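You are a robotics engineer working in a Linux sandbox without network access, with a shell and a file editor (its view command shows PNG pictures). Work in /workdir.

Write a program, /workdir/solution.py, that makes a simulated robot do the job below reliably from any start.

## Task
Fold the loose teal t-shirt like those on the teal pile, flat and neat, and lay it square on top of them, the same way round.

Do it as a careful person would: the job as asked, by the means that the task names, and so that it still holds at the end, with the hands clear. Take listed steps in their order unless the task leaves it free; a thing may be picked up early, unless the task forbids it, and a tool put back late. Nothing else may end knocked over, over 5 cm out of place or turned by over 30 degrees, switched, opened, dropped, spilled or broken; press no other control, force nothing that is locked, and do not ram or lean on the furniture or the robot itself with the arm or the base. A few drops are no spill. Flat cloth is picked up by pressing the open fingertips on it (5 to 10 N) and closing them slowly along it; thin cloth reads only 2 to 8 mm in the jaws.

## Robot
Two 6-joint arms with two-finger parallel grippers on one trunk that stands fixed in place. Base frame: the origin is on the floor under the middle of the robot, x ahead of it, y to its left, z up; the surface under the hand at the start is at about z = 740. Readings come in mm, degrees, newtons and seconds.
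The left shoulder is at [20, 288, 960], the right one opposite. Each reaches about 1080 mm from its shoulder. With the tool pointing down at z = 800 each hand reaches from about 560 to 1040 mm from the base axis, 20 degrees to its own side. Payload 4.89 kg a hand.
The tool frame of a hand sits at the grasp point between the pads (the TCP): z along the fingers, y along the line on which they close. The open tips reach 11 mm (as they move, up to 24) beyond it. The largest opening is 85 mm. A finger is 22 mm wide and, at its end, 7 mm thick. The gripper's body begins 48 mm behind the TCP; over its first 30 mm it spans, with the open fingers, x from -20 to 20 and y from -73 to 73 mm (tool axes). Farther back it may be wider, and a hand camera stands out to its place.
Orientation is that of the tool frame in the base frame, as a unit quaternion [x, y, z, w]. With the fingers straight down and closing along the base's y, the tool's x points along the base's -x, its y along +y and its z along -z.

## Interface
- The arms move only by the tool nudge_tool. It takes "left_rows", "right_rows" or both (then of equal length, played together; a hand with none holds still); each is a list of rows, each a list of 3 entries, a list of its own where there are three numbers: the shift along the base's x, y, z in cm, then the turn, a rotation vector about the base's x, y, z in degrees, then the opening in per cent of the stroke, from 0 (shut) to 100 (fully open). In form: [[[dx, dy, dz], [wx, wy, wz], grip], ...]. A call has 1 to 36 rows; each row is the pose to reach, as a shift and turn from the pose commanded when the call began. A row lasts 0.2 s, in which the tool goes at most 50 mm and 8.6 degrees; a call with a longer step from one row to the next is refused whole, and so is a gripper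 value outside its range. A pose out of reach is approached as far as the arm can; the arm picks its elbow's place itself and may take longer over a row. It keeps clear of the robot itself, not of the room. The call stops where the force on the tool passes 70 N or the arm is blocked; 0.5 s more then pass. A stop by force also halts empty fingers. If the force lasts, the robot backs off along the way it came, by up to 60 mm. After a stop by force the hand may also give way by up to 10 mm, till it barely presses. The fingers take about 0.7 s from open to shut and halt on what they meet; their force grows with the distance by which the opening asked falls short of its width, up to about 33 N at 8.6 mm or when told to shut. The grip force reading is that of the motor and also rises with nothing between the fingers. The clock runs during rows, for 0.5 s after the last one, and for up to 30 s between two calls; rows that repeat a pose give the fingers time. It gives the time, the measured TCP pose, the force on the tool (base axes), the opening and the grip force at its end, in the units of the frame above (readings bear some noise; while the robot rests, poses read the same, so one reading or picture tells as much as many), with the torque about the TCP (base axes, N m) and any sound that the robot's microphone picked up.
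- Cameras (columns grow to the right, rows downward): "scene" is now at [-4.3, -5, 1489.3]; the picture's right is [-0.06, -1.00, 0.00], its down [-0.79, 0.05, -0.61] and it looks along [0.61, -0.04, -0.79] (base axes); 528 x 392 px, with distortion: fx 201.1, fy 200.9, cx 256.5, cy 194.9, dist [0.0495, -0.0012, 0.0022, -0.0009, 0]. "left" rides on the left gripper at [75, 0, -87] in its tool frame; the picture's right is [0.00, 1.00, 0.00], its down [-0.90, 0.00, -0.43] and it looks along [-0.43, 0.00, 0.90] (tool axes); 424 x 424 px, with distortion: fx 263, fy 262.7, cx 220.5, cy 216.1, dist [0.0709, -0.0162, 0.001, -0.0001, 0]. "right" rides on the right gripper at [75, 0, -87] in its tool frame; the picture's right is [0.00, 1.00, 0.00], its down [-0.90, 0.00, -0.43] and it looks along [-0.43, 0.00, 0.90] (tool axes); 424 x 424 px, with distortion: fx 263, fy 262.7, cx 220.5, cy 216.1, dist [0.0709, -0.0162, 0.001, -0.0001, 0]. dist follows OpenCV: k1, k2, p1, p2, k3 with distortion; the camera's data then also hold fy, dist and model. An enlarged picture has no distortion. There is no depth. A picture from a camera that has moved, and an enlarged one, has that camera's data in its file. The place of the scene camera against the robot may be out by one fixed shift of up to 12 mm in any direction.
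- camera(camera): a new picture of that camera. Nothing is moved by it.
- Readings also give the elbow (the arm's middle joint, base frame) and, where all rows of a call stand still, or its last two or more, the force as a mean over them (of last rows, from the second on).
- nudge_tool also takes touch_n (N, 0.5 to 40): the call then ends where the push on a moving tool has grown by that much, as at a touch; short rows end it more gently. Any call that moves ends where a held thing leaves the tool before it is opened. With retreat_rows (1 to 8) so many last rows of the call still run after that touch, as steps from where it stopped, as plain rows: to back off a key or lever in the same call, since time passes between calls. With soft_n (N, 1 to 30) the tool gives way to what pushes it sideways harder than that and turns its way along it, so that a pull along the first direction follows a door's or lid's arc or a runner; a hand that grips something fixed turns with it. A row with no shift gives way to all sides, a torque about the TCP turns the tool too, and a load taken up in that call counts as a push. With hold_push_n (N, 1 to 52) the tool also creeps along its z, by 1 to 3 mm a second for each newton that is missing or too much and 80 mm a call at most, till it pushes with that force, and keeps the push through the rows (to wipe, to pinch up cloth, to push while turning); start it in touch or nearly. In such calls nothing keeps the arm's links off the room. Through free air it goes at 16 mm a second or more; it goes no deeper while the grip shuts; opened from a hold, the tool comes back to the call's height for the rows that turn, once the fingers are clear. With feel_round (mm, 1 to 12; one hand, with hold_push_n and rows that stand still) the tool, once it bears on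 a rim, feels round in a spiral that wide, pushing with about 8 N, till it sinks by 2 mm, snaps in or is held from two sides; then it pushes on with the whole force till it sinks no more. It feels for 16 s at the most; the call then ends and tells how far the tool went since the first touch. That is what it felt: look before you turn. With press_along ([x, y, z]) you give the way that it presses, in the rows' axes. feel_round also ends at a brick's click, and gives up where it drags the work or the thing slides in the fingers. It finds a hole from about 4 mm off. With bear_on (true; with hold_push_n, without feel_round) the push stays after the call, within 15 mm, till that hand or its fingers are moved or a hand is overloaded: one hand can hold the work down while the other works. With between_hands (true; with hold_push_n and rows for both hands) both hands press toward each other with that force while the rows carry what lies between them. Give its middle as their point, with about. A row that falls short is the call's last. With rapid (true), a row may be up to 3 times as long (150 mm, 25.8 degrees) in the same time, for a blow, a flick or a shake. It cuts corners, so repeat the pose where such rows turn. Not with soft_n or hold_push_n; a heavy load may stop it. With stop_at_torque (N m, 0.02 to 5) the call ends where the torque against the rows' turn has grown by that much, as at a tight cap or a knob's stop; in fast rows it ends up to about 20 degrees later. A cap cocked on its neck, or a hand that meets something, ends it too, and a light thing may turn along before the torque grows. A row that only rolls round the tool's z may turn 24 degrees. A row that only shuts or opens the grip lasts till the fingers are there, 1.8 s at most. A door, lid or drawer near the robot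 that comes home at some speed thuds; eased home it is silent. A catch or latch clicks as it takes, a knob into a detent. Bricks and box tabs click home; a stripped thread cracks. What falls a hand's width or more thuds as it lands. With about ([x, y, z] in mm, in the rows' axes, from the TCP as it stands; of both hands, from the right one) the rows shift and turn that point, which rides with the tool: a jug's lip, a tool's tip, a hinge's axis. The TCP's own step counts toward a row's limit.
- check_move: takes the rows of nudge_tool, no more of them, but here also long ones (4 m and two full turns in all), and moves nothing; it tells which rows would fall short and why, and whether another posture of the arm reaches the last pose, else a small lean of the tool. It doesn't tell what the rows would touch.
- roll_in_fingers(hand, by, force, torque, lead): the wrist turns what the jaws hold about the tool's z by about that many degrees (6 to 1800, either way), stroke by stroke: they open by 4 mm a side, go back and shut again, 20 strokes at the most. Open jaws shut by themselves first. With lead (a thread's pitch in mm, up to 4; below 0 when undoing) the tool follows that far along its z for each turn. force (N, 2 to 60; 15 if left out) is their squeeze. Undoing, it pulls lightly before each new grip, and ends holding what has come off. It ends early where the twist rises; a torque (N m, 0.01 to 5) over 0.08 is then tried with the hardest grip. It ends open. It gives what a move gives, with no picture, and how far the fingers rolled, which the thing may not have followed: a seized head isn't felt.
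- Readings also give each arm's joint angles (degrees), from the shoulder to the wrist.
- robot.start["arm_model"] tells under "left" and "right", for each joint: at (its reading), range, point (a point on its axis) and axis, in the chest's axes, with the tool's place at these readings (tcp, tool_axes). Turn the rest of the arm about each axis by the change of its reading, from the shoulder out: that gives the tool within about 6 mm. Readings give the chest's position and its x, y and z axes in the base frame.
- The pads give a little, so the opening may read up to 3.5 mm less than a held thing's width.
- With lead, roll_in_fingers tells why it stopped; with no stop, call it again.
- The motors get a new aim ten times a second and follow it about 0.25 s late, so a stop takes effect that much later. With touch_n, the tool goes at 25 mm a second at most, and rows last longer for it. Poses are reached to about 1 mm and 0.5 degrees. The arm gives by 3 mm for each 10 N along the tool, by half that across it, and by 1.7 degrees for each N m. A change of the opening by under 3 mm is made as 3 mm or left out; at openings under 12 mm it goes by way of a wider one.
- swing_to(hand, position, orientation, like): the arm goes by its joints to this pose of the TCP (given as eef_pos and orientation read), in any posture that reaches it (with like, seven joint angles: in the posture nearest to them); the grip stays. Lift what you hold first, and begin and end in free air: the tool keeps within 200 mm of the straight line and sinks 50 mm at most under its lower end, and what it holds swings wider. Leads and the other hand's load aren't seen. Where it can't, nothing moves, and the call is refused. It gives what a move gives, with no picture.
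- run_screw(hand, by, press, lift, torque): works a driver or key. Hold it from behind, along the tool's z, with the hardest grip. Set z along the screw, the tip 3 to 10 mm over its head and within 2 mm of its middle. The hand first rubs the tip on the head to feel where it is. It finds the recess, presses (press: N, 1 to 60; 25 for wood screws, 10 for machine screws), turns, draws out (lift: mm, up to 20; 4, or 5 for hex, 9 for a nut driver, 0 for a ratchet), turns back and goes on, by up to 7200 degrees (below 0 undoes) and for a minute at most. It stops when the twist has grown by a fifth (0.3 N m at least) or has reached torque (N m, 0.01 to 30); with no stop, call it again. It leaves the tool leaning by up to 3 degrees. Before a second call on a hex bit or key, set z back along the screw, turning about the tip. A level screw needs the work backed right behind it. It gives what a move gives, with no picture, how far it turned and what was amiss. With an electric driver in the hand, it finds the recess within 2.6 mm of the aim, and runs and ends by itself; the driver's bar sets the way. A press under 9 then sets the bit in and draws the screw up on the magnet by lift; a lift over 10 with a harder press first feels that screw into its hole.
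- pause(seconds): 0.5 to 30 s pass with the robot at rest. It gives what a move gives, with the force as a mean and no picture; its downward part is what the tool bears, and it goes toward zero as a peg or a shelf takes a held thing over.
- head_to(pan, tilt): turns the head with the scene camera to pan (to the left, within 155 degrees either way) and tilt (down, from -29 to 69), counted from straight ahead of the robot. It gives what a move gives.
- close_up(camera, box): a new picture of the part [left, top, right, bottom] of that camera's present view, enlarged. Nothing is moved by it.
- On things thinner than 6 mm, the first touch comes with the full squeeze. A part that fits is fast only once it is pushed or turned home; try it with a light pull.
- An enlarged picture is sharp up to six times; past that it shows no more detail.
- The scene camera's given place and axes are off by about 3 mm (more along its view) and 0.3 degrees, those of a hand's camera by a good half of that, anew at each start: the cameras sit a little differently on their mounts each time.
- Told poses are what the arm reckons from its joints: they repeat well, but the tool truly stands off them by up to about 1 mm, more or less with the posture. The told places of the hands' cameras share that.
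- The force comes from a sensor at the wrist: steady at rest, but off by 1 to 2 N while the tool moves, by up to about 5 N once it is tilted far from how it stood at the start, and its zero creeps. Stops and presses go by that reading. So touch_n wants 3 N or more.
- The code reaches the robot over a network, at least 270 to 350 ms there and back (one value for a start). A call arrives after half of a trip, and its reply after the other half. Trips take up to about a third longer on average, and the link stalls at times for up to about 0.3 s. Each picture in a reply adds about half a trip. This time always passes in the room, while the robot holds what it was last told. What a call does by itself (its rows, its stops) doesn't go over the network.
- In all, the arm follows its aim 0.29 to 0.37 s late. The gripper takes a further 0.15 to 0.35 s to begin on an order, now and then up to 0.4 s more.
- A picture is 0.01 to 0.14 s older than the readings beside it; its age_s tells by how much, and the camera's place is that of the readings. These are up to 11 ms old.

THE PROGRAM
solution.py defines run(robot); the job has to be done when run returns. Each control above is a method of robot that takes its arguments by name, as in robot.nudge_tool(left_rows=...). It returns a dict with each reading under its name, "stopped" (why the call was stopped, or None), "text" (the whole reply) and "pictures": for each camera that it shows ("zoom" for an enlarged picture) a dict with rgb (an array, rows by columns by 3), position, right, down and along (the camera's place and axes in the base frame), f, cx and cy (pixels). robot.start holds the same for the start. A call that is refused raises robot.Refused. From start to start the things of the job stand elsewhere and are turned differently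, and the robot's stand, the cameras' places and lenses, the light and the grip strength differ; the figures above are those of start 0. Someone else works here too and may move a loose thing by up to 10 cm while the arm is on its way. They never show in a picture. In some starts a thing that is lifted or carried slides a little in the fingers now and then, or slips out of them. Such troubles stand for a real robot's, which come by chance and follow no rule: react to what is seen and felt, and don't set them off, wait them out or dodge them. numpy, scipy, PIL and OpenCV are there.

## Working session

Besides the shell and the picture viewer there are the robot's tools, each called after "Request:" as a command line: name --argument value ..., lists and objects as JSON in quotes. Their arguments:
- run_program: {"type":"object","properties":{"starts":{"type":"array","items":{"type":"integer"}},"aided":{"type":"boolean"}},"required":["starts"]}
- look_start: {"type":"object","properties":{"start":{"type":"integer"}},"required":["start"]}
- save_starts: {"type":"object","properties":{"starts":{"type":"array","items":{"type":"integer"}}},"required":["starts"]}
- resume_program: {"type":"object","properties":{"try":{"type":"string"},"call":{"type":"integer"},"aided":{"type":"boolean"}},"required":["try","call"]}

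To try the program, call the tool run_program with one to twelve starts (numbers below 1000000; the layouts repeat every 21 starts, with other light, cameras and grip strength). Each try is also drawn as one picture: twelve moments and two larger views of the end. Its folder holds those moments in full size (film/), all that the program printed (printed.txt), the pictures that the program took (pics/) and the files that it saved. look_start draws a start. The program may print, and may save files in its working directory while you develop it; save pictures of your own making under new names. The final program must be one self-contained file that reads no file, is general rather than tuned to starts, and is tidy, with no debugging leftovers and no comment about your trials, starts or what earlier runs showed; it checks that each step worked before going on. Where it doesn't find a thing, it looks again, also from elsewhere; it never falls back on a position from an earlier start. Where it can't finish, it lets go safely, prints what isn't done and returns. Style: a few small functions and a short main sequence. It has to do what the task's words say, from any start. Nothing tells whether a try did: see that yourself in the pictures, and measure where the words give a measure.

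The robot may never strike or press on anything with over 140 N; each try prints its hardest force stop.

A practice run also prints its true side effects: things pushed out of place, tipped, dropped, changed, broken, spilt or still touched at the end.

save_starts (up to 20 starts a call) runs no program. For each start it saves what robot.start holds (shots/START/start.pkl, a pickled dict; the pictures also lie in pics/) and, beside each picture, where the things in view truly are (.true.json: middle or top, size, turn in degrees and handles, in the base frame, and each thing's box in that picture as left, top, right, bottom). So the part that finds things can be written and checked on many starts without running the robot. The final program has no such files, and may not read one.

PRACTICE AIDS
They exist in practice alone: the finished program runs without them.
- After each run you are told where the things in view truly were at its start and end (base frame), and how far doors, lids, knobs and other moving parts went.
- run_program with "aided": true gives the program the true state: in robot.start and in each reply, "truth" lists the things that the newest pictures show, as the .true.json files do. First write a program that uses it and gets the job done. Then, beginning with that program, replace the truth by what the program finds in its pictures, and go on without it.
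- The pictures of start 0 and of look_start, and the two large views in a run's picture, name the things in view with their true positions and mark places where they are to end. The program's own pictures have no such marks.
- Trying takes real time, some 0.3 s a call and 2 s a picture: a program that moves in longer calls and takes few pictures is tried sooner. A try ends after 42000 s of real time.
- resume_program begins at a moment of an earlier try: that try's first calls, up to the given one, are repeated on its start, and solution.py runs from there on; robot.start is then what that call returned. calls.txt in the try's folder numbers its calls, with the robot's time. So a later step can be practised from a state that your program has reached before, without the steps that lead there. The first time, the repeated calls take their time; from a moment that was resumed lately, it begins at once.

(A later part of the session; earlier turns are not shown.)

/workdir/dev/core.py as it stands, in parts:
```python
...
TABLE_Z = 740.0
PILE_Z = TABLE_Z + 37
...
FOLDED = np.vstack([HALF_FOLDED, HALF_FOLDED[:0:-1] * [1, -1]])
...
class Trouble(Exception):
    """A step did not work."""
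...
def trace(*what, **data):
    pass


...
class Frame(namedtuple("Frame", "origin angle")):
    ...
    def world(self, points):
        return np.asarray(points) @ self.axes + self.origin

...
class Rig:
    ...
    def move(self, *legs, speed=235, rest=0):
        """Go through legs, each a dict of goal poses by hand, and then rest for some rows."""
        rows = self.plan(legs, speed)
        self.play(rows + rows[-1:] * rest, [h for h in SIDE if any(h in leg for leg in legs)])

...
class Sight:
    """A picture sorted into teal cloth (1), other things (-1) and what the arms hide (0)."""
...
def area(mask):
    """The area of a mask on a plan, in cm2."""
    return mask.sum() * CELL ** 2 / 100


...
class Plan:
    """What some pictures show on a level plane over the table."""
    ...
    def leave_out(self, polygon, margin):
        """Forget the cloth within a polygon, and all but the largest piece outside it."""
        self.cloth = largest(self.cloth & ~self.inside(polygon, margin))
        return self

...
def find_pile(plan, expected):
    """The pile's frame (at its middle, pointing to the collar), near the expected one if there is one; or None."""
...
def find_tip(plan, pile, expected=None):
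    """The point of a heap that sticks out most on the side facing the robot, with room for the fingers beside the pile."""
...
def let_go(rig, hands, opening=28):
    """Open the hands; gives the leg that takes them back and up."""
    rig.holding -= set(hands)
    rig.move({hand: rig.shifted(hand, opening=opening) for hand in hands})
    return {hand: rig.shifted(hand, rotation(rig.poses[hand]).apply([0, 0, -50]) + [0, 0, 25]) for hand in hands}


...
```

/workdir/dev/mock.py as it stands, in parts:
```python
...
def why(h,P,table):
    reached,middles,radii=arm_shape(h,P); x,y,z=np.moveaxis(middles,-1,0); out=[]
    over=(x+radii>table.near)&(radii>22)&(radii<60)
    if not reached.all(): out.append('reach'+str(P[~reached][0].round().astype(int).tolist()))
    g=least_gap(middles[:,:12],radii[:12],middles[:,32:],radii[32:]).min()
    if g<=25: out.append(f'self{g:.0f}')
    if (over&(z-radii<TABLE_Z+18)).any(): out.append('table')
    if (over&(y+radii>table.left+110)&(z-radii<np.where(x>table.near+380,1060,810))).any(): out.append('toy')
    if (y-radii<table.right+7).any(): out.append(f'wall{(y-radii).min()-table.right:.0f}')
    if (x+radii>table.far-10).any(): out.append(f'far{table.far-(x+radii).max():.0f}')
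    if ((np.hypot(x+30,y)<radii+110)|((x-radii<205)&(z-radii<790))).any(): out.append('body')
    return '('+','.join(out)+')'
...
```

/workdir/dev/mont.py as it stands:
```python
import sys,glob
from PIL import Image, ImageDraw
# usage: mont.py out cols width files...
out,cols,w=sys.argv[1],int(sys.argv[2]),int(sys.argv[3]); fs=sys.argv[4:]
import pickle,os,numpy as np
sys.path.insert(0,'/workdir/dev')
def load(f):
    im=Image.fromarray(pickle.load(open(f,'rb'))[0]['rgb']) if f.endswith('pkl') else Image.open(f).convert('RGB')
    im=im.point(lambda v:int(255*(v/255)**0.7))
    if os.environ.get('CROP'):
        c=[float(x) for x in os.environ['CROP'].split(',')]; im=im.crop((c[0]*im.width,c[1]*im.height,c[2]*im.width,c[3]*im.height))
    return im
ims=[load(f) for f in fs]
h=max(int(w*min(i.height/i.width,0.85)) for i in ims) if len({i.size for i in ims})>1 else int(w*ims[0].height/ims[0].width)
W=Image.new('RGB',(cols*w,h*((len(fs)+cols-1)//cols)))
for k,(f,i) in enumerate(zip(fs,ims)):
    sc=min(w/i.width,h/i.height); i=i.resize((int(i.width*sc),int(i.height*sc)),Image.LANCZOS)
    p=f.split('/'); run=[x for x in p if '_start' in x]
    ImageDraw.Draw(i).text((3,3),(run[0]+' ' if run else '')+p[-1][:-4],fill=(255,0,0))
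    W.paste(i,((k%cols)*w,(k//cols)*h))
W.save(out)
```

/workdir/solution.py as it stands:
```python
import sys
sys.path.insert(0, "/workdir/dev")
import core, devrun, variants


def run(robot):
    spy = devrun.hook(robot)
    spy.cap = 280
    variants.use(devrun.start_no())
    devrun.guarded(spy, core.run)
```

```bash
cd /workdir/dev; for l in 2_0 7_0 9_0 12_1 8_0; do echo == $l; grep "table" /tmp/mock/$l/log.txt | head -1 | cut -c1-200; awk '/\] cuff/{f=1} f{print} /\] laid/{if(f)exit}' /tmp/mock/$l/log.txt | sed 's/F\[[^]]*\]//g' | cut -c1-170; done
```

```text
== 2_0
[0 0s 0] table (80.30351, Table(near=275, far=1005, right=-645, left=565))
[23 45s 1] cuff [ -17.5 -194.8] Frame([709. -98.],137.8)
[24 49s 1]   . l[350, 477, 845, 0, 0, -50] w4.2  r[754, 30, 766, 0, 0, -42] w40.0 
[25 50s 1]   . l[350, 477, 845, 0, 0, -50] w4.2  r[754, 30, 766, 0, 0, -42] w4.2 
[26 55s 1]   . l[400, 606, 1294, 0, 0, -90] w4.2  r[400, -44, 1294, 0, 0, -90] w4.2 
[27 55s 1] hanging 650.31
[28 61s 1]   . l[840, 606, 785, 4, 24, -90] w4.2  r[840, -44, 785, 0, 0, -90] w4.2 
[29 62s 1]   . l[840, 606, 785, 4, 24, -90] w28.0  r[840, -44, 785, 0, 0, -90] w4.2 
[30 67s 1]   . l[602, 433, 1200, 1, 0, 0] w85.0  r[840, -44, 785, 0, 0, -90] w4.2 
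[31 67s 1] spread Frame([ 717. -109.],97.4) 0.00
[31 67s 1] hem [ 687.8 -125. ] [array([-176.,  238.]), array([-189.,  235.]), array([-202.,  233.]), array([-207.,  223.])]
[32 72s 1]   . l[753, 589, 766, 0, 0, 97] w40.0  r[840, -44, 785, 0, 0, -90] w4.2 
[33 73s 1]   . l[753, 589, 766, 0, 0, 97] w4.2  r[840, -44, 785, 0, 0, -90] w4.2 
[34 78s 1]   . l[870, 607, 1282, 30, 0, 90] w4.2  r[870, -44, 1282, 42, 0, -90] w4.2 
[35 78s 1] hanging 651.23
[36 84s 1]   . l[340, 607, 774, 16, -8, 90] w4.2  r[340, -44, 774, 25, 0, -90] w4.2 
[36 84s 1] laid Frame([465. -88.],90.0) 639.23
== 7_0
[0 0s 0] table (59.342194, Table(near=220, far=950, right=-800, left=420))
[23 44s 1] cuff [ -17.5 -192.2] Frame([ 709. -175.],137.7)
[24 48s 1]   . l[350, 400, 845, 0, 0, -50] w4.2  r[754, -47, 766, 0, 0, -42] w40.0 
[25 49s 1]   . l[350, 400, 845, 0, 0, -50] w4.2  r[754, -47, 766, 0, 0, -42] w4.2 
[26 54s 1]   . l[400, 451, 1294, 0, 0, -90] w4.2  r[400, -199, 1294, 0, 0, -90] w4.2 
[27 54s 1] hanging 650.31
[28 61s 1]   . l[840, 451, 785, 5, 30, -90] w4.2  r[840, -199, 785, 0, 0, -90] w4.2 
[29 62s 1]   . l[840, 451, 785, 5, 30, -90] w28.0  r[840, -199, 785, 0, 0, -90] w4.2 
[30 66s 1]   . l[602, 278, 1200, 1, 0, 0] w85.0  r[840, -199, 785, 0, 0, -90] w4.2 
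[31 66s 1] spread Frame([ 718. -264.],97.4) 0.00
[31 66s 1] hem [ 687.7 -125. ] [array([-176.,  238.]), array([-189.,  236.]), array([-202.,  233.]), array([-207.,  223.])]
[32 71s 1]   . l[754, 425, 769, -3, 24, -83] w40.0  r[840, -199, 785, 0, 0, -90] w4.2 
[33 72s 1]   . l[754, 425, 769, -3, 24, -83] w4.2  r[840, -199, 785, 0, 0, -90] w4.2 
[34 76s 1]   . l[870, 451, 1282, 24, 0, -90] w4.2  r[870, -199, 1282, 30, 0, -90] w4.2 
[35 76s 1] hanging 649.43
[36 82s 1]   . l[340, 451, 774, -5, 0, -90] w4.2  r[340, -199, 774, 20, -4, -90] w4.2 
[36 82s 1] laid Frame([ 465. -243.],90.0) 637.43
== 9_0
[0 0s 0] table (4.640915, Table(near=490, far=1200, right=-840, left=360))
[23 44s 1] cuff [ -17. -195.] Frame([ 880. -208.],137.7)
[24 48s 1]   . l[522, 368, 845, 0, 0, -50] w4.2  r[922, -78, 768, 10, -6, -32] w40.0 
[25 49s 1]   . l[522, 368, 845, 0, 0, -50] w4.2  r[922, -78, 768, 10, -6, -32] w4.2 
[26 55s 1]   . l[512, 387, 1294, 0, 0, -90] w4.2  r[512, -263, 1294, 0, 0, -90] w4.2 
[27 55s 1] hanging 650.31
[28 61s 1]   . l[952, 387, 785, 2, 12, -90] w4.2  r[952, -263, 785, 0, 0, -90] w4.2 
[29 62s 1]   . l[952, 387, 785, 2, 12, -90] w28.0  r[952, -263, 785, 0, 0, -90] w4.2 
[30 67s 1]   . l[714, 214, 1200, 1, 0, 0] w85.0  r[952, -263, 785, 0, 0, -90] w4.2 
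[31 67s 1] spread Frame([ 829. -328.],97.3) 0.00
[31 67s 1] hem [ 687.2 -125. ] [array([-176.,  238.]), array([-189.,  235.]), array([-202.,  233.]), array([-207.,  225.])]
[32 71s 1]   . l[866, 369, 766, 0, 0, -83] w40.0  r[952, -263, 785, 0, 0, -90] w4.2 
[33 72s 1]   . l[866, 369, 766, 0, 0, -83] w4.2  r[952, -263, 785, 0, 0, -90] w4.2 
[34 77s 1]   . l[1020, 387, 1282, 54, 0, -90] w4.2  r[1020, -263, 1282, 60, 0, -90] w4.2 
[35 77s 1] hanging 650.43
[36 83s 1]   . l[512, 387, 774, 25, 0, -90] w4.2  r[512, -263, 774, 25, 0, -90] w4.2 
[36 83s 1] laid Frame([ 637. -307.],90.0) 638.43
== 12_1
[0 0s 0] table (45.105347, Table(near=225, far=955, right=-800, left=420))
[23 45s 1] cuff [-17.5 191.2] Frame([709. 252.],-137.8)
[24 48s 1]   . l[754, 124, 766, 0, 0, 42] w40.0  r[350, -321, 845, 0, 0, 50] w4.2 
[25 50s 1]   . l[754, 124, 766, 0, 0, 42] w4.2  r[350, -321, 845, 0, 0, 50] w4.2 
[26 55s 1]   . l[400, 356, 1294, 0, 0, 90] w4.2  r[400, -295, 1294, 0, 0, 90] w4.2 
[27 55s 1] hanging 650.31
[28 61s 1]   . l[840, 356, 785, 5, 4, 90] w4.2  r[840, -295, 785, 0, 0, 90] w4.2 
[29 62s 1]   . l[840, 356, 785, 5, 4, 90] w4.2  r[840, -295, 785, 0, 0, 90] w28.0 
[30 67s 1]   . l[840, 356, 785, 5, 4, 90] w4.2  r[602, -121, 1200, 1, 0, 0] w85.0 
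[31 67s 1] spread Frame([726. 418.],-97.5) 0.00
[31 67s 1] hem [686.7 125. ] [array([-238.,  176.]), array([-235.,  189.]), array([-232.,  200.]), array([-230.,  208.])]
[32 71s 1]   . l[840, 356, 785, 5, 4, 90] w4.2  r[760, -279, 766, 0, 0, 82] w40.0 
[33 72s 1]   . l[840, 356, 785, 5, 4, 90] w4.2  r[760, -279, 766, 0, 0, 82] w4.2 
[34 77s 1]   . l[870, 358, 1282, 24, 0, 90] w4.2  r[870, -296, 1282, 24, 0, 90] w4.2 
[35 77s 1] hanging 653.85
[36 82s 1]   . l[340, 358, 774, -3, 10, 90] w4.2  r[340, -296, 774, 2, -8, 90] w4.2 
[36 82s 1] laid Frame([465. 400.],-90.0) 641.85
== 8_0
[0 0s 0] table (37.104767, Table(near=475, far=1185, right=-725, left=475))
[23 44s 1] cuff [ -17.  -195.2] Frame([ 866. -213.],137.7)
[24 48s 1]   . l[507, 363, 845, 0, 0, -50] w4.2  r[909, -83, 767, 5, -3, -32] w40.0 
[25 49s 1]   . l[507, 363, 845, 0, 0, -50] w4.2  r[909, -83, 767, 5, -3, -32] w4.2 
[26 55s 1]   . l[497, 377, 1294, 0, 0, -90] w4.2  r[497, -274, 1294, 0, 0, -90] w4.2 
[27 55s 1] hanging 650.31
[28 61s 1]   . l[937, 377, 785, 0, 0, -90] w4.2  r[937, -274, 785, 0, 0, -90] w4.2 
[29 62s 1]   . l[937, 377, 785, 0, 0, -90] w28.0  r[937, -274, 785, 0, 0, -90] w4.2 
[30 67s 1]   . l[699, 203, 1200, 1, 0, 0] w85.0  r[937, -274, 785, 0, 0, -90] w4.2 
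[31 67s 1] spread Frame([ 814. -339.],97.3) 0.00
[31 67s 1] hem [ 687.7 -125. ] [array([-176.,  238.]), array([-189.,  235.]), array([-202.,  233.]), array([-207.,  225.])]
[32 71s 1]   . l[851, 359, 766, 0, 0, -83] w40.0  r[937, -274, 785, 0, 0, -90] w4.2 
[33 72s 1]   . l[851, 359, 766, 0, 0, -83] w4.2  r[937, -274, 785, 0, 0, -90] w4.2 
[34 77s 1]   . l[1020, 377, 1282, 54, 0, -90] w4.2  r[1020, -274, 1282, 60, 0, -90] w4.2 
[35 77s 1] hanging 650.94
[36 83s 1]   . l[497, 377, 774, 25, 0, -90] w4.2  r[497, -274, 774, 25, 0, -90] w4.2 
[36 83s 1] laid Frame([ 622. -318.],90.0) 638.94
```

```bash
cd /workdir/dev; python mont.py /tmp/a.png 3 528 ../shots/2/pics/000_scene.png ../shots/7/pics/000_scene.png ../shots/9/pics/000_scene.png ../shots/12/pics/000_scene.png ../shots/4/pics/000_scene.png ../shots/15/pics/000_scene.png
```

```text
(no output)
```

View /tmp/a.png

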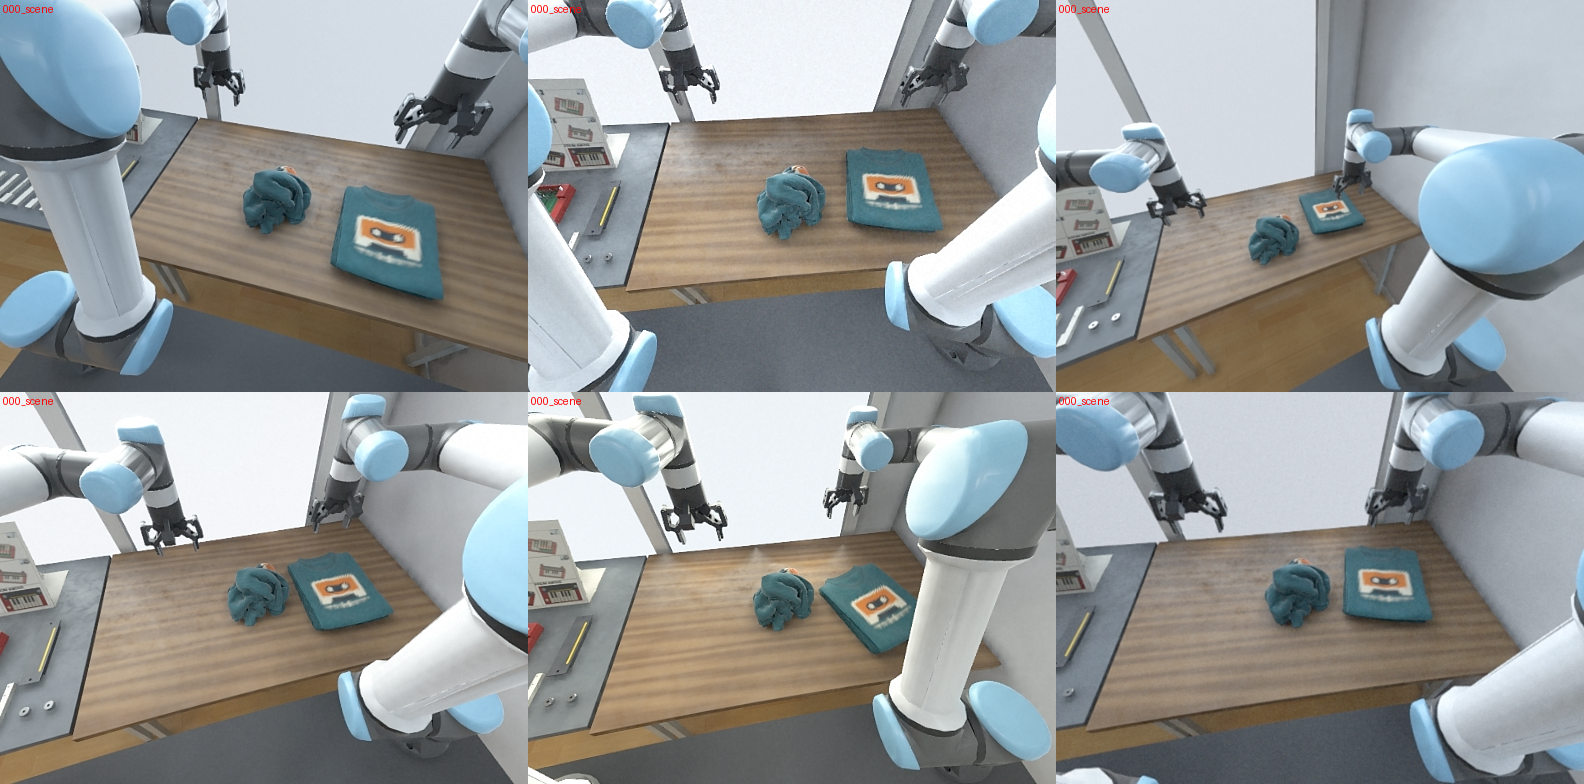

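```bash
cd /workdir/dev; sed -i "s/    if (over&(y+radii>table.left+110)&(z-radii<np.where(x>table.near+380,1060,810))).any(): out.append('toy')/    toy=over\&(y+radii>table.left+110)\&(z-radii<np.where(x>table.near+380,1060,810))\n    if toy.any(): out.append(f'toy y{(y+radii)[toy].max()-table.left:.0f} x{x[toy].max()-table.near:.0f} z{(z-radii)[toy].min():.0f}')/" mock.py; FACES=[0,1] python mock.py 2 4 7 9 12 15 | cut -c1-220
cat > t9.py <<'E'
import glob,pickle,re,sys,numpy as np,core
from core import *
for d in sys.argv[1:]:
    d='/workdir/runs/'+d; L=open(d+'/log.txt').read().split('\n'); tip=None
    for l in L:
        m=re.match(r'\[(\d+) .*?\] (survey|tip)',l)
        if not m: continue
        n=int(m[1])
        ld=lambda n:pickle.load(open(glob.glob(f'{d}/s{n:03d}_*.pkl')[0],'rb'))
        if m[2]=='survey':
            P=[ld(n-1),ld(n)]; tab=P[0][2]; S=[Sight(p[0],p[1]) for p in P]; pile=find_pile(Plan(S,tab,PILE_Z),None) or pile
            plan=Plan(S,tab,TABLE_Z+15,agree=True).leave_out(pile.world(FOLDED),20)
            if area(plan.cloth)>150: tip=find_tip(plan,pile); print(d[-3:],n,'survey',tip.round())
        else:
            p=ld(n); plan=Plan([Sight(p[0],p[1])],tab,TABLE_Z+8).leave_out(pile.world(FOLDED),20)
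            e=np.array(re.findall(r'-?\d+\.?\d*',l.split('tip')[1]),float)
            print('   ',n,'old',e.round(),'new',find_tip(plan,pile,e[:2]).round(),'from survey',find_tip(plan,pile,tip).round())
E
python t9.py 011_start222 011_start212 011_start227
```

```text
2 0 160 (35, 'fold_in_half') l:lay_away(toy y117 x441 z985) l:hang_by_side(body)
2 1 182 (25, 'lay_on_pile') r:turn_over(body)
4 0 163 (29, 'turn_over') r:turn_over(body) l:lay_away(toy y115 x432 z968) l:lay_on_pile(body)
4 1 186 (26, 'turn_over') l:lay_away(toy y112 x485 z972) l:hang_by_side(toy y110 x485 z1012) r:turn_over(body) l:lay_on_pile(body) r:look_at_pile(body)
7 0 162 (29, 'bring_pile_near') l:lay_away(toy y115 x428 z973)
7 1 183 (26, 'turn_over') r:turn_over(body) r:look_at_pile(body)
9 0 push 1 180 push 0 -135 push 0 135 push 1 -180 217 (29, 'fold_in_half') l:lay_away(toy y113 x441 z896)
9 1 push 1 180 push 0 -135 push 0 135 push 1 -180 238 (23, 'turn_over')
12 0 164 (29, 'bring_pile_near') l:lay_away(toy y114 x422 z993)
12 1 186 (22, 'fold_in_half') l:lay_away(toy y117 x480 z967) l:hang_by_side(toy y114 x480 z1006)
15 0 push 1 30 push 1 -30 188 (27, 'fold_in_half') l:lay_away(toy y111 x410 z1001) l:hang_by_side(body)
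15 1 push 1 30 push 1 -30 211 (25, 'turn_over') r:turn_over(body)
222 3 survey [ 443. -100.]
    6 old [ 444. -100.  445. -104.] new [ 443. -104.] from survey [ 443. -104.]
222 36 survey [348. 229.]
    39 old [345. 207. 338. -48.] new [341. 162.] from survey [341. 162.]
    41 old [ 338.  -48.  330. -243.] new [ 332. -130.] from survey [341. 152.]
    43 old [ 330. -243.  336.  -64.] new [ 329. -172.] from survey [335. -69.]
    45 old [ 336.  -64.  330. -242.] new [ 331. -128.] from survey [341. 151.]
    47 old [ 330. -242.  337.  -55.] new [ 328. -182.] from survey [335. -61.]
222 53 survey [348. 229.]
    56 old [345. 207. 339. -40.] new [341. 158.] from survey [341. 158.]
    58 old [ 339.  -40.  330. -242.] new [ 332. -122.] from survey [341. 155.]
    60 old [ 330. -242.  337.  -67.] new [ 329. -185.] from survey [335. -66.]
    62 old [ 337.  -67.  330. -241.] new [ 331. -125.] from survey [341. 149.]
    64 old [ 330. -241.  337.  -62.] new [ 328. -190.] from survey [336. -60.]
222 70 survey [362. 372.]
    73 old [345. 207. 339. -36.] new [341. 172.] from survey [362. 378.]
    75 old [ 339.  -36.  330. -180.] new [334. -92.] from survey [345. 200.]
    77 old [ 330. -180.  341.   57.] new [ 329. -240.] from survey [339.  55.]
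    79 old [ 341.   57.  329. -195.] new [337. -31.] from survey [349. 282.]
    81 old [ 329. -195.  339.   41.] new [ 329. -241.] from survey [338.  41.]
222 87 survey [349. 254.]
    90 old [347. 231. 339. -11.] new [339. 144.] from survey [341. 175.]
    92 old [ 339.  -11.  330. -165.] new [334. -88.] from survey [342. 169.]
    94 old [ 330. -165.  341.   70.] new [ 329. -240.] from survey [340.  71.]
    96 old [ 341.   70.  329. -185.] new [339.  65.] from survey [341. 170.]
    98 old [ 329. -185.  340.   54.] new [ 329. -240.] from survey [339.  52.]
212 3 survey [444. 118.]
    6 old [446. 119. 446. 117.] new [445. 115.] from survey [445. 115.]
212 26 survey [555.  81.]
    29 old [556.  82. 552.  81.] new [551.  80.] from survey [551.  80.]
212 79 survey [415.  95.]
    82 old [410. -48. 566. 266.] new [408. -51.] from survey [406. -50.]
    84 old [566. 266. 433. 151.] new [434. 150.] from survey [433. 149.]
    86 old [433. 151. 413. -50.] new [410. -50.] from survey [410. -50.]
    88 old [413. -50. 551. 254.] new [408. -51.] from survey [406. -50.]
    90 old [551. 254. 419. 138.] new [420. 137.] from survey [419. 136.]
212 96 survey [405. -49.]
    99 old [411. -49. 554. 257.] new [408. -51.] from survey [408. -51.]
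    101 old [554. 257. 421. 141.] new [423. 140.] from survey [421. 139.]
    103 old [421. 141. 412. -50.] new [410. -50.] from survey [408. -51.]
    105 old [412. -50. 565. 266.] new [408. -51.] from survey [408. -51.]
    107 old [565. 266. 433. 151.] new [434. 150.] from survey [433. 149.]
212 113 survey [416.  82.]
    116 old [408. -48. 560. 262.] new [407. -51.] from survey [406. -50.]
    118 old [560. 262. 428. 146.] new [429. 145.] from survey [428. 144.]
    120 old [428. 146. 412. -50.] new [410. -50.] from survey [410. -50.]
    122 old [412. -50. 554. 256.] new [409. -51.] from survey [408. -50.]
    124 old [554. 256. 422. 141.] new [423. 140.] from survey [422. 139.]
227 3 survey [ 474. -329.]
    6 old [ 475. -330.  511. -454.] new [ 474. -335.] from survey [ 474. -335.]
    8 old [ 511. -454.  476. -334.] new [ 474. -338.] from survey [ 474. -335.]
    10 old [ 476. -334.  513. -455.] new [ 475. -335.] from survey [ 475. -335.]
    12 old [ 513. -455.  476. -337.] new [ 474. -339.] from survey [ 475. -335.]
    14 old [ 476. -337.  476. -337.] new [ 474. -336.] from survey [ 474. -336.]
227 56 survey [415. -26.]
    59 old [415. 106. 413. 187.] new [413. 189.] from survey [412. 188.]
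227 112 survey [ 384. -458.]
    115 old [ 382. -454.  325. -418.] new [ 330. -386.] from survey [ 330. -386.]
```

```bash
cd /workdir/dev; cat > variants.py <<'E'
import core
# layout: (stretch, drill)
V={0:(12,"redo"),6:(20,"redo"),18:(12,"redo"),2:(20,"redo"),7:(12,"redo"),4:(6,"redo"),19:(12,"after_diagonal"),3:(12,"one_hand"),
   17:(12,""),9:(12,""),10:(20,""),13:(6,"")}
ORIG={n:getattr(core,n) for n in ("check_stack","hold_diagonally","lay_out","take_lowest","take_shoulder")}
def use(n):
    core.STRETCH,drill=V[n%21]
    for k,f in ORIG.items(): setattr(core,k,f)
    done=[]
    def once(name,after):
        def g(rig,*a):
            r=ORIG[name](rig,*a)
            if not done: done.append(1); after(rig)
            return r
        setattr(core,name,g)
    def fail(rig): raise core.Trouble("drill")
    def check(rig):
        try: ORIG["check_stack"](rig)
        except core.Trouble as t: core.trace("CHECK",t)
        if drill=="redo" and not done: done.append(1); fail(rig)
    core.check_stack=check
    if drill=="after_diagonal": once("hold_diagonally",fail)
    if drill=="after_lay": once("lay_out",lambda rig:(rig.move(core.let_go(rig,core.SIDE)),fail(rig)))
    if drill=="one_hand": once("take_lowest",lambda rig:(rig.move(core.let_go(rig,["right"],85)),fail(rig)))
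E
V=1 python mock.py 0 19 3 17 | cut -c1-200; cp core.py core_v12.py; sed -i 's/spy.cap = 280/spy.cap = 275/' ../solution.py
```

```text
0 0 Trouble: drill
379 (29, 'turn_over') r:turn_over(body)
19 0 Trouble: drill
206 (29, 'turn_over')
3 0 Trouble: drill
204 (25, 'fold_in_half') l:hang_by_side(body) l:look_at_shirt(body)
17 0 push 1 225 push 1 -225 196 (20, 'take_lowest') l:fold_in_half(body) r:look_at_shirt(body)
```

Request:
run_program --starts '[231,237,249,233,238,235,250,234,248,240,241,244]' --aided true

```text
start 231: the program ran to its end; ended at 278 s after 108 calls; force stops 0; side effects: gig tee is still touched; picture: runs/012_start231/film.png
truly, at the start (base frame, mm): loose teal t-shirt middle [519.0, -47.0, 781.0], its own corners (two of the hem, then the upper outer ends) [[406.0, 40.0, 742.0], [526.0, -30.0, 741.0], [412.0, -90.0, 743.0], [481.0, 50.0, 741.0]], the middle of its top edge [648.0, -103.0, 749.0], 13% lying open; folded teal t-shirt middle [542.0, -496.0, 769.0], turned -72.0 degrees; folded teal t-shirt middle [553.0, -489.0, 749.0], turned -75.0 degrees
truly, at the end (base frame, mm): loose teal t-shirt middle [836.0, -30.0, 1222.0], its own corners (two of the hem, then the upper outer ends) [[840.0, 379.0, 1292.0], [804.0, 127.0, 1016.0], [842.0, -322.0, 1268.0], [870.0, 0.0, 950.0]], the middle of its top edge [827.0, -271.0, 1217.0], 16% lying open
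Trouble: drill
FAILED SystemError('time cap')

start 237: the program ran to its end; ended at 276 s after 105 calls; force stops 0; side effects: gig tee is still touched; picture: runs/012_start237/film.png
truly, at the start (base frame, mm): loose teal t-shirt middle [507.0, 25.0, 781.0], its own corners (two of the hem, then the upper outer ends) [[367.0, 51.0, 742.0], [505.0, 43.0, 741.0], [431.0, -62.0, 743.0], [428.0, 95.0, 741.0]], the middle of its top edge [647.0, 34.0, 749.0], 13% lying open; folded teal t-shirt middle [424.0, -448.0, 769.0], turned -83.0 degrees; folded teal t-shirt middle [438.0, -435.0, 749.0], turned -86.0 degrees
truly, at the end (base frame, mm): loose teal t-shirt middle [469.0, 38.0, 752.0], its own corners (two of the hem, then the upper outer ends) [[333.0, 422.0, 842.0], [532.0, 135.0, 741.0], [359.0, -279.0, 777.0], [784.0, 170.0, 742.0]], the middle of its top edge [642.0, -183.0, 742.0], 66% lying open; white piano key middle [312.0, 700.0, 746.0], turned -89.0 degrees; white piano key middle [312.0, 750.0, 746.0], turned -90.0 degrees; white piano key middle [312.0, 800.0, 746.0], turned -88.0 degrees
Trouble: drill
FAILED SystemError('time cap')

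start 249: the program ran to its end; ended at 279 s after 111 calls; force stops 0; side effects: gig tee is still touched; picture: runs/012_start249/film.png
truly, at the start (base frame, mm): loose teal t-shirt middle [557.0, 32.0, 781.0], its own corners (two of the hem, then the upper outer ends) [[424.0, 82.0, 742.0], [558.0, 51.0, 741.0], [468.0, -41.0, 743.0], [492.0, 114.0, 741.0]], the middle of its top edge [697.0, 17.0, 749.0], 13% lying open; folded teal t-shirt middle [489.0, -365.0, 769.0], turned -84.0 degrees; folded teal t-shirt middle [503.0, -353.0, 749.0], turned -86.0 degrees
truly, at the end (base frame, mm): loose teal t-shirt middle [633.0, -11.0, 1365.0], its own corners (two of the hem, then the upper outer ends) [[597.0, 1.0, 1682.0], [636.0, 71.0, 1343.0], [651.0, 19.0, 1029.0], [678.0, 58.0, 1290.0]], the middle of its top edge [596.0, -39.0, 1135.0], 5% lying open
Trouble: drill
FAILED SystemError('time cap')

start 233: the program ran to its end; ended at 276 s after 101 calls; force stops 0; side effects: gig tee is still touched; picture: runs/012_start233/film.png
truly, at the start (base frame, mm): loose teal t-shirt middle [586.0, 104.0, 781.0], its own corners (two of the hem, then the upper outer ends) [[445.0, 125.0, 742.0], [583.0, 122.0, 741.0], [514.0, 14.0, 743.0], [505.0, 171.0, 741.0]], the middle of its top edge [726.0, 118.0, 749.0], 13% lying open; folded teal t-shirt middle [541.0, -251.0, 769.0], turned -94.0 degrees; folded teal t-shirt middle [558.0, -254.0, 749.0], turned -97.0 degrees
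truly, at the end (base frame, mm): loose teal t-shirt middle [608.0, 23.0, 1444.0], its own corners (two of the hem, then the upper outer ends) [[578.0, 45.0, 1027.0], [523.0, 20.0, 1262.0], [597.0, -4.0, 1684.0], [637.0, -23.0, 1256.0]], the middle of its top edge [681.0, -31.0, 1634.0], 7% lying open
Trouble: drill
FAILED SystemError('time cap')

start 238: the program ran to its end; ended at 279 s after 107 calls; force stops 0; side effects: gig tee is still touched; picture: runs/012_start238/film.png
truly, at the start (base frame, mm): loose teal t-shirt middle [477.0, -75.0, 781.0], its own corners (two of the hem, then the upper outer ends) [[343.0, -26.0, 742.0], [478.0, -56.0, 741.0], [389.0, -149.0, 743.0], [411.0, 7.0, 741.0]], the middle of its top edge [617.0, -88.0, 749.0], 13% lying open; folded teal t-shirt middle [520.0, -423.0, 769.0], turned -100.0 degrees; folded teal t-shirt middle [535.0, -421.0, 749.0], turned -103.0 degrees
truly, at the end (base frame, mm): loose teal t-shirt middle [622.0, 25.0, 1397.0], its own corners (two of the hem, then the upper outer ends) [[604.0, 46.0, 992.0], [541.0, 43.0, 1215.0], [603.0, 0.0, 1699.0], [655.0, -45.0, 1199.0]], the middle of its top edge [708.0, -18.0, 1576.0], 7% lying open
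Trouble: drill
FAILED SystemError('time cap')

start 235: the program ran to its end; ended at 276 s after 108 calls; force stops 0; side effects: gig tee is still touched; picture: runs/012_start235/film.png
truly, at the start (base frame, mm): loose teal t-shirt middle [583.0, -109.0, 781.0], its own corners (two of the hem, then the upper outer ends) [[452.0, -52.0, 742.0], [585.0, -90.0, 741.0], [490.0, -177.0, 743.0], [522.0, -24.0, 741.0]], the middle of its top edge [722.0, -131.0, 749.0], 13% lying open; folded teal t-shirt middle [515.0, -434.0, 769.0], turned -68.0 degrees; folded teal t-shirt middle [525.0, -431.0, 749.0], turned -70.0 degrees
truly, at the end (base frame, mm): loose teal t-shirt middle [469.0, 46.0, 753.0], its own corners (two of the hem, then the upper outer ends) [[332.0, 443.0, 837.0], [557.0, 157.0, 742.0], [340.0, -319.0, 763.0], [770.0, 168.0, 746.0]], the middle of its top edge [613.0, -174.0, 742.0], 58% lying open; white piano key middle [362.0, 650.0, 746.0], turned -89.0 degrees; grey key cover middle [515.0, 600.0, 747.0], turned 0.0 degrees; white piano key middle [362.0, 700.0, 746.0], turned -89.0 degrees; white piano key middle [362.0, 750.0, 746.0], turned -88.0 degrees
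Trouble: drill
FAILED SystemError('time cap')

start 250: the program ran to its end; ended at 277 s after 120 calls; force stops 0; side effects: gig tee is still touched; picture: runs/012_start250/film.png
truly, at the start (base frame, mm): loose teal t-shirt middle [574.0, -6.0, 781.0], its own corners (two of the hem, then the upper outer ends) [[450.0, 66.0, 742.0], [578.0, 12.0, 741.0], [473.0, -62.0, 743.0], [523.0, 86.0, 741.0]], the middle of its top edge [709.0, -44.0, 749.0], 13% lying open; folded teal t-shirt middle [545.0, -379.0, 769.0], turned -93.0 degrees; folded teal t-shirt middle [562.0, -380.0, 749.0], turned -96.0 degrees
truly, at the end (base frame, mm): loose teal t-shirt middle [881.0, 148.0, 1084.0], its own corners (two of the hem, then the upper outer ends) [[876.0, -214.0, 923.0], [898.0, -216.0, 1166.0], [903.0, 326.0, 1036.0], [851.0, 322.0, 788.0]], the middle of its top edge [886.0, 453.0, 1141.0], 11% lying open
Trouble: drill
Trouble: the lowest corner of the shirt could not be taken
FAILED SystemError('time cap')

start 234: the program ran to its end; ended at 276 s after 103 calls; force stops 0; side effects: none; picture: runs/012_start234/film.png
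truly, at the start (base frame, mm): loose teal t-shirt middle [594.0, -64.0, 781.0], its own corners (two of the hem, then the upper outer ends) [[469.0, 5.0, 742.0], [598.0, -46.0, 741.0], [495.0, -123.0, 743.0], [541.0, 26.0, 741.0]], the middle of its top edge [730.0, -100.0, 749.0], 13% lying open; folded teal t-shirt middle [610.0, -361.0, 769.0], turned -71.0 degrees; folded teal t-shirt middle [620.0, -354.0, 749.0], turned -74.0 degrees
truly, at the end (base frame, mm): loose teal t-shirt middle [587.0, -366.0, 792.0], its own corners (two of the hem, then the upper outer ends) [[706.0, -382.0, 799.0], [705.0, -293.0, 781.0], [687.0, -335.0, 784.0], [679.0, -434.0, 791.0]], the middle of its top edge [761.0, -319.0, 781.0], 29% lying open; folded teal t-shirt middle [610.0, -361.0, 769.0], turned -71.0 degrees
Trouble: drill

start 248: the program ran to its end; ended at 224 s after 79 calls; force stops 0; side effects: none; picture: runs/012_start248/film.png
truly, at the start (base frame, mm): loose teal t-shirt middle [602.0, -390.0, 781.0], its own corners (two of the hem, then the upper outer ends) [[476.0, -324.0, 742.0], [605.0, -372.0, 741.0], [504.0, -451.0, 743.0], [547.0, -301.0, 741.0]], the middle of its top edge [739.0, -424.0, 749.0], 13% lying open; folded teal t-shirt middle [532.0, -759.0, 769.0], turned -78.0 degrees; folded teal t-shirt middle [544.0, -746.0, 749.0], turned -80.0 degrees
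truly, at the end (base frame, mm): loose teal t-shirt middle [492.0, -757.0, 793.0], its own corners (two of the hem, then the upper outer ends) [[598.0, -736.0, 781.0], [593.0, -770.0, 784.0], [595.0, -796.0, 791.0], [613.0, -762.0, 798.0]], the middle of its top edge [669.0, -684.0, 783.0], 29% lying open; white piano key middle [412.0, 400.0, 746.0], turned -89.0 degrees; white piano key middle [412.0, 350.0, 746.0], turned -89.0 degrees; white piano key middle [412.0, 450.0, 746.0], turned -88.0 degrees; white piano key middle [412.0, 500.0, 746.0], turned -91.0 degrees; grey key cover middle [565.0, 300.0, 747.0], turned 0.0 degrees; white piano key middle [412.0, 550.0, 746.0], turned -91.0 degrees; folded teal t-shirt middle [522.0, -757.0, 769.0], turned -77.0 degrees; red piano case middle [581.0, 532.0, 766.0], turned -90.0 degrees

start 240: the program ran to its end; ended at 247 s after 87 calls; force stops 0; side effects: none; picture: runs/012_start240/film.png
truly, at the start (base frame, mm): loose teal t-shirt middle [703.0, -138.0, 781.0], its own corners (two of the hem, then the upper outer ends) [[596.0, -43.0, 742.0], [711.0, -121.0, 741.0], [593.0, -174.0, 743.0], [671.0, -38.0, 741.0]], the middle of its top edge [828.0, -203.0, 749.0], 13% lying open; folded teal t-shirt middle [811.0, -472.0, 769.0], turned -95.0 degrees; folded teal t-shirt middle [827.0, -475.0, 749.0], turned -97.0 degrees
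truly, at the end (base frame, mm): loose teal t-shirt middle [790.0, -484.0, 792.0], its own corners (two of the hem, then the upper outer ends) [[918.0, -493.0, 804.0], [917.0, -542.0, 799.0], [856.0, -584.0, 789.0], [877.0, -542.0, 804.0]], the middle of its top edge [959.0, -487.0, 781.0], 26% lying open; folded teal t-shirt middle [806.0, -471.0, 769.0], turned -94.0 degrees

start 241: the program ran to its end; ended at 234 s after 78 calls; force stops 0; side effects: none; picture: runs/012_start241/film.png
truly, at the start (base frame, mm): loose teal t-shirt middle [647.0, -179.0, 781.0], its own corners (two of the hem, then the upper outer ends) [[505.0, -194.0, 742.0], [640.0, -162.0, 741.0], [600.0, -284.0, 743.0], [552.0, -135.0, 741.0]], the middle of its top edge [779.0, -130.0, 749.0], 13% lying open; folded teal t-shirt middle [658.0, -656.0, 769.0], turned -82.0 degrees; folded teal t-shirt middle [672.0, -642.0, 749.0], turned -85.0 degrees
truly, at the end (base frame, mm): loose teal t-shirt middle [625.0, -658.0, 792.0], its own corners (two of the hem, then the upper outer ends) [[750.0, -612.0, 788.0], [743.0, -689.0, 799.0], [699.0, -699.0, 791.0], [694.0, -614.0, 789.0]], the middle of its top edge [803.0, -642.0, 781.0], 29% lying open; white piano key middle [462.0, 500.0, 746.0], turned -89.0 degrees; white piano key middle [462.0, 550.0, 746.0], turned -90.0 degrees; folded teal t-shirt middle [646.0, -651.0, 769.0], turned -83.0 degrees; grey key cover middle [615.0, 450.0, 747.0], turned 0.0 degrees

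start 244: the program ran to its end; ended at 222 s after 78 calls; force stops 0; side effects: none; picture: runs/012_start244/film.png
truly, at the start (base frame, mm): loose teal t-shirt middle [747.0, -39.0, 781.0], its own corners (two of the hem, then the upper outer ends) [[607.0, -9.0, 742.0], [745.0, -21.0, 741.0], [669.0, -124.0, 743.0], [670.0, 33.0, 741.0]], the middle of its top edge [887.0, -34.0, 749.0], 13% lying open; folded teal t-shirt middle [706.0, -382.0, 769.0], turned -80.0 degrees; folded teal t-shirt middle [719.0, -366.0, 749.0], turned -83.0 degrees; grey key cover middle [715.0, 650.0, 747.0], turned 0.0 degrees
truly, at the end (base frame, mm): loose teal t-shirt middle [684.0, -389.0, 792.0], its own corners (two of the hem, then the upper outer ends) [[791.0, -335.0, 804.0], [809.0, -401.0, 790.0], [760.0, -457.0, 792.0], [789.0, -412.0, 802.0]], the middle of its top edge [861.0, -347.0, 781.0], 27% lying open; folded teal t-shirt middle [701.0, -381.0, 769.0], turned -80.0 degrees
```

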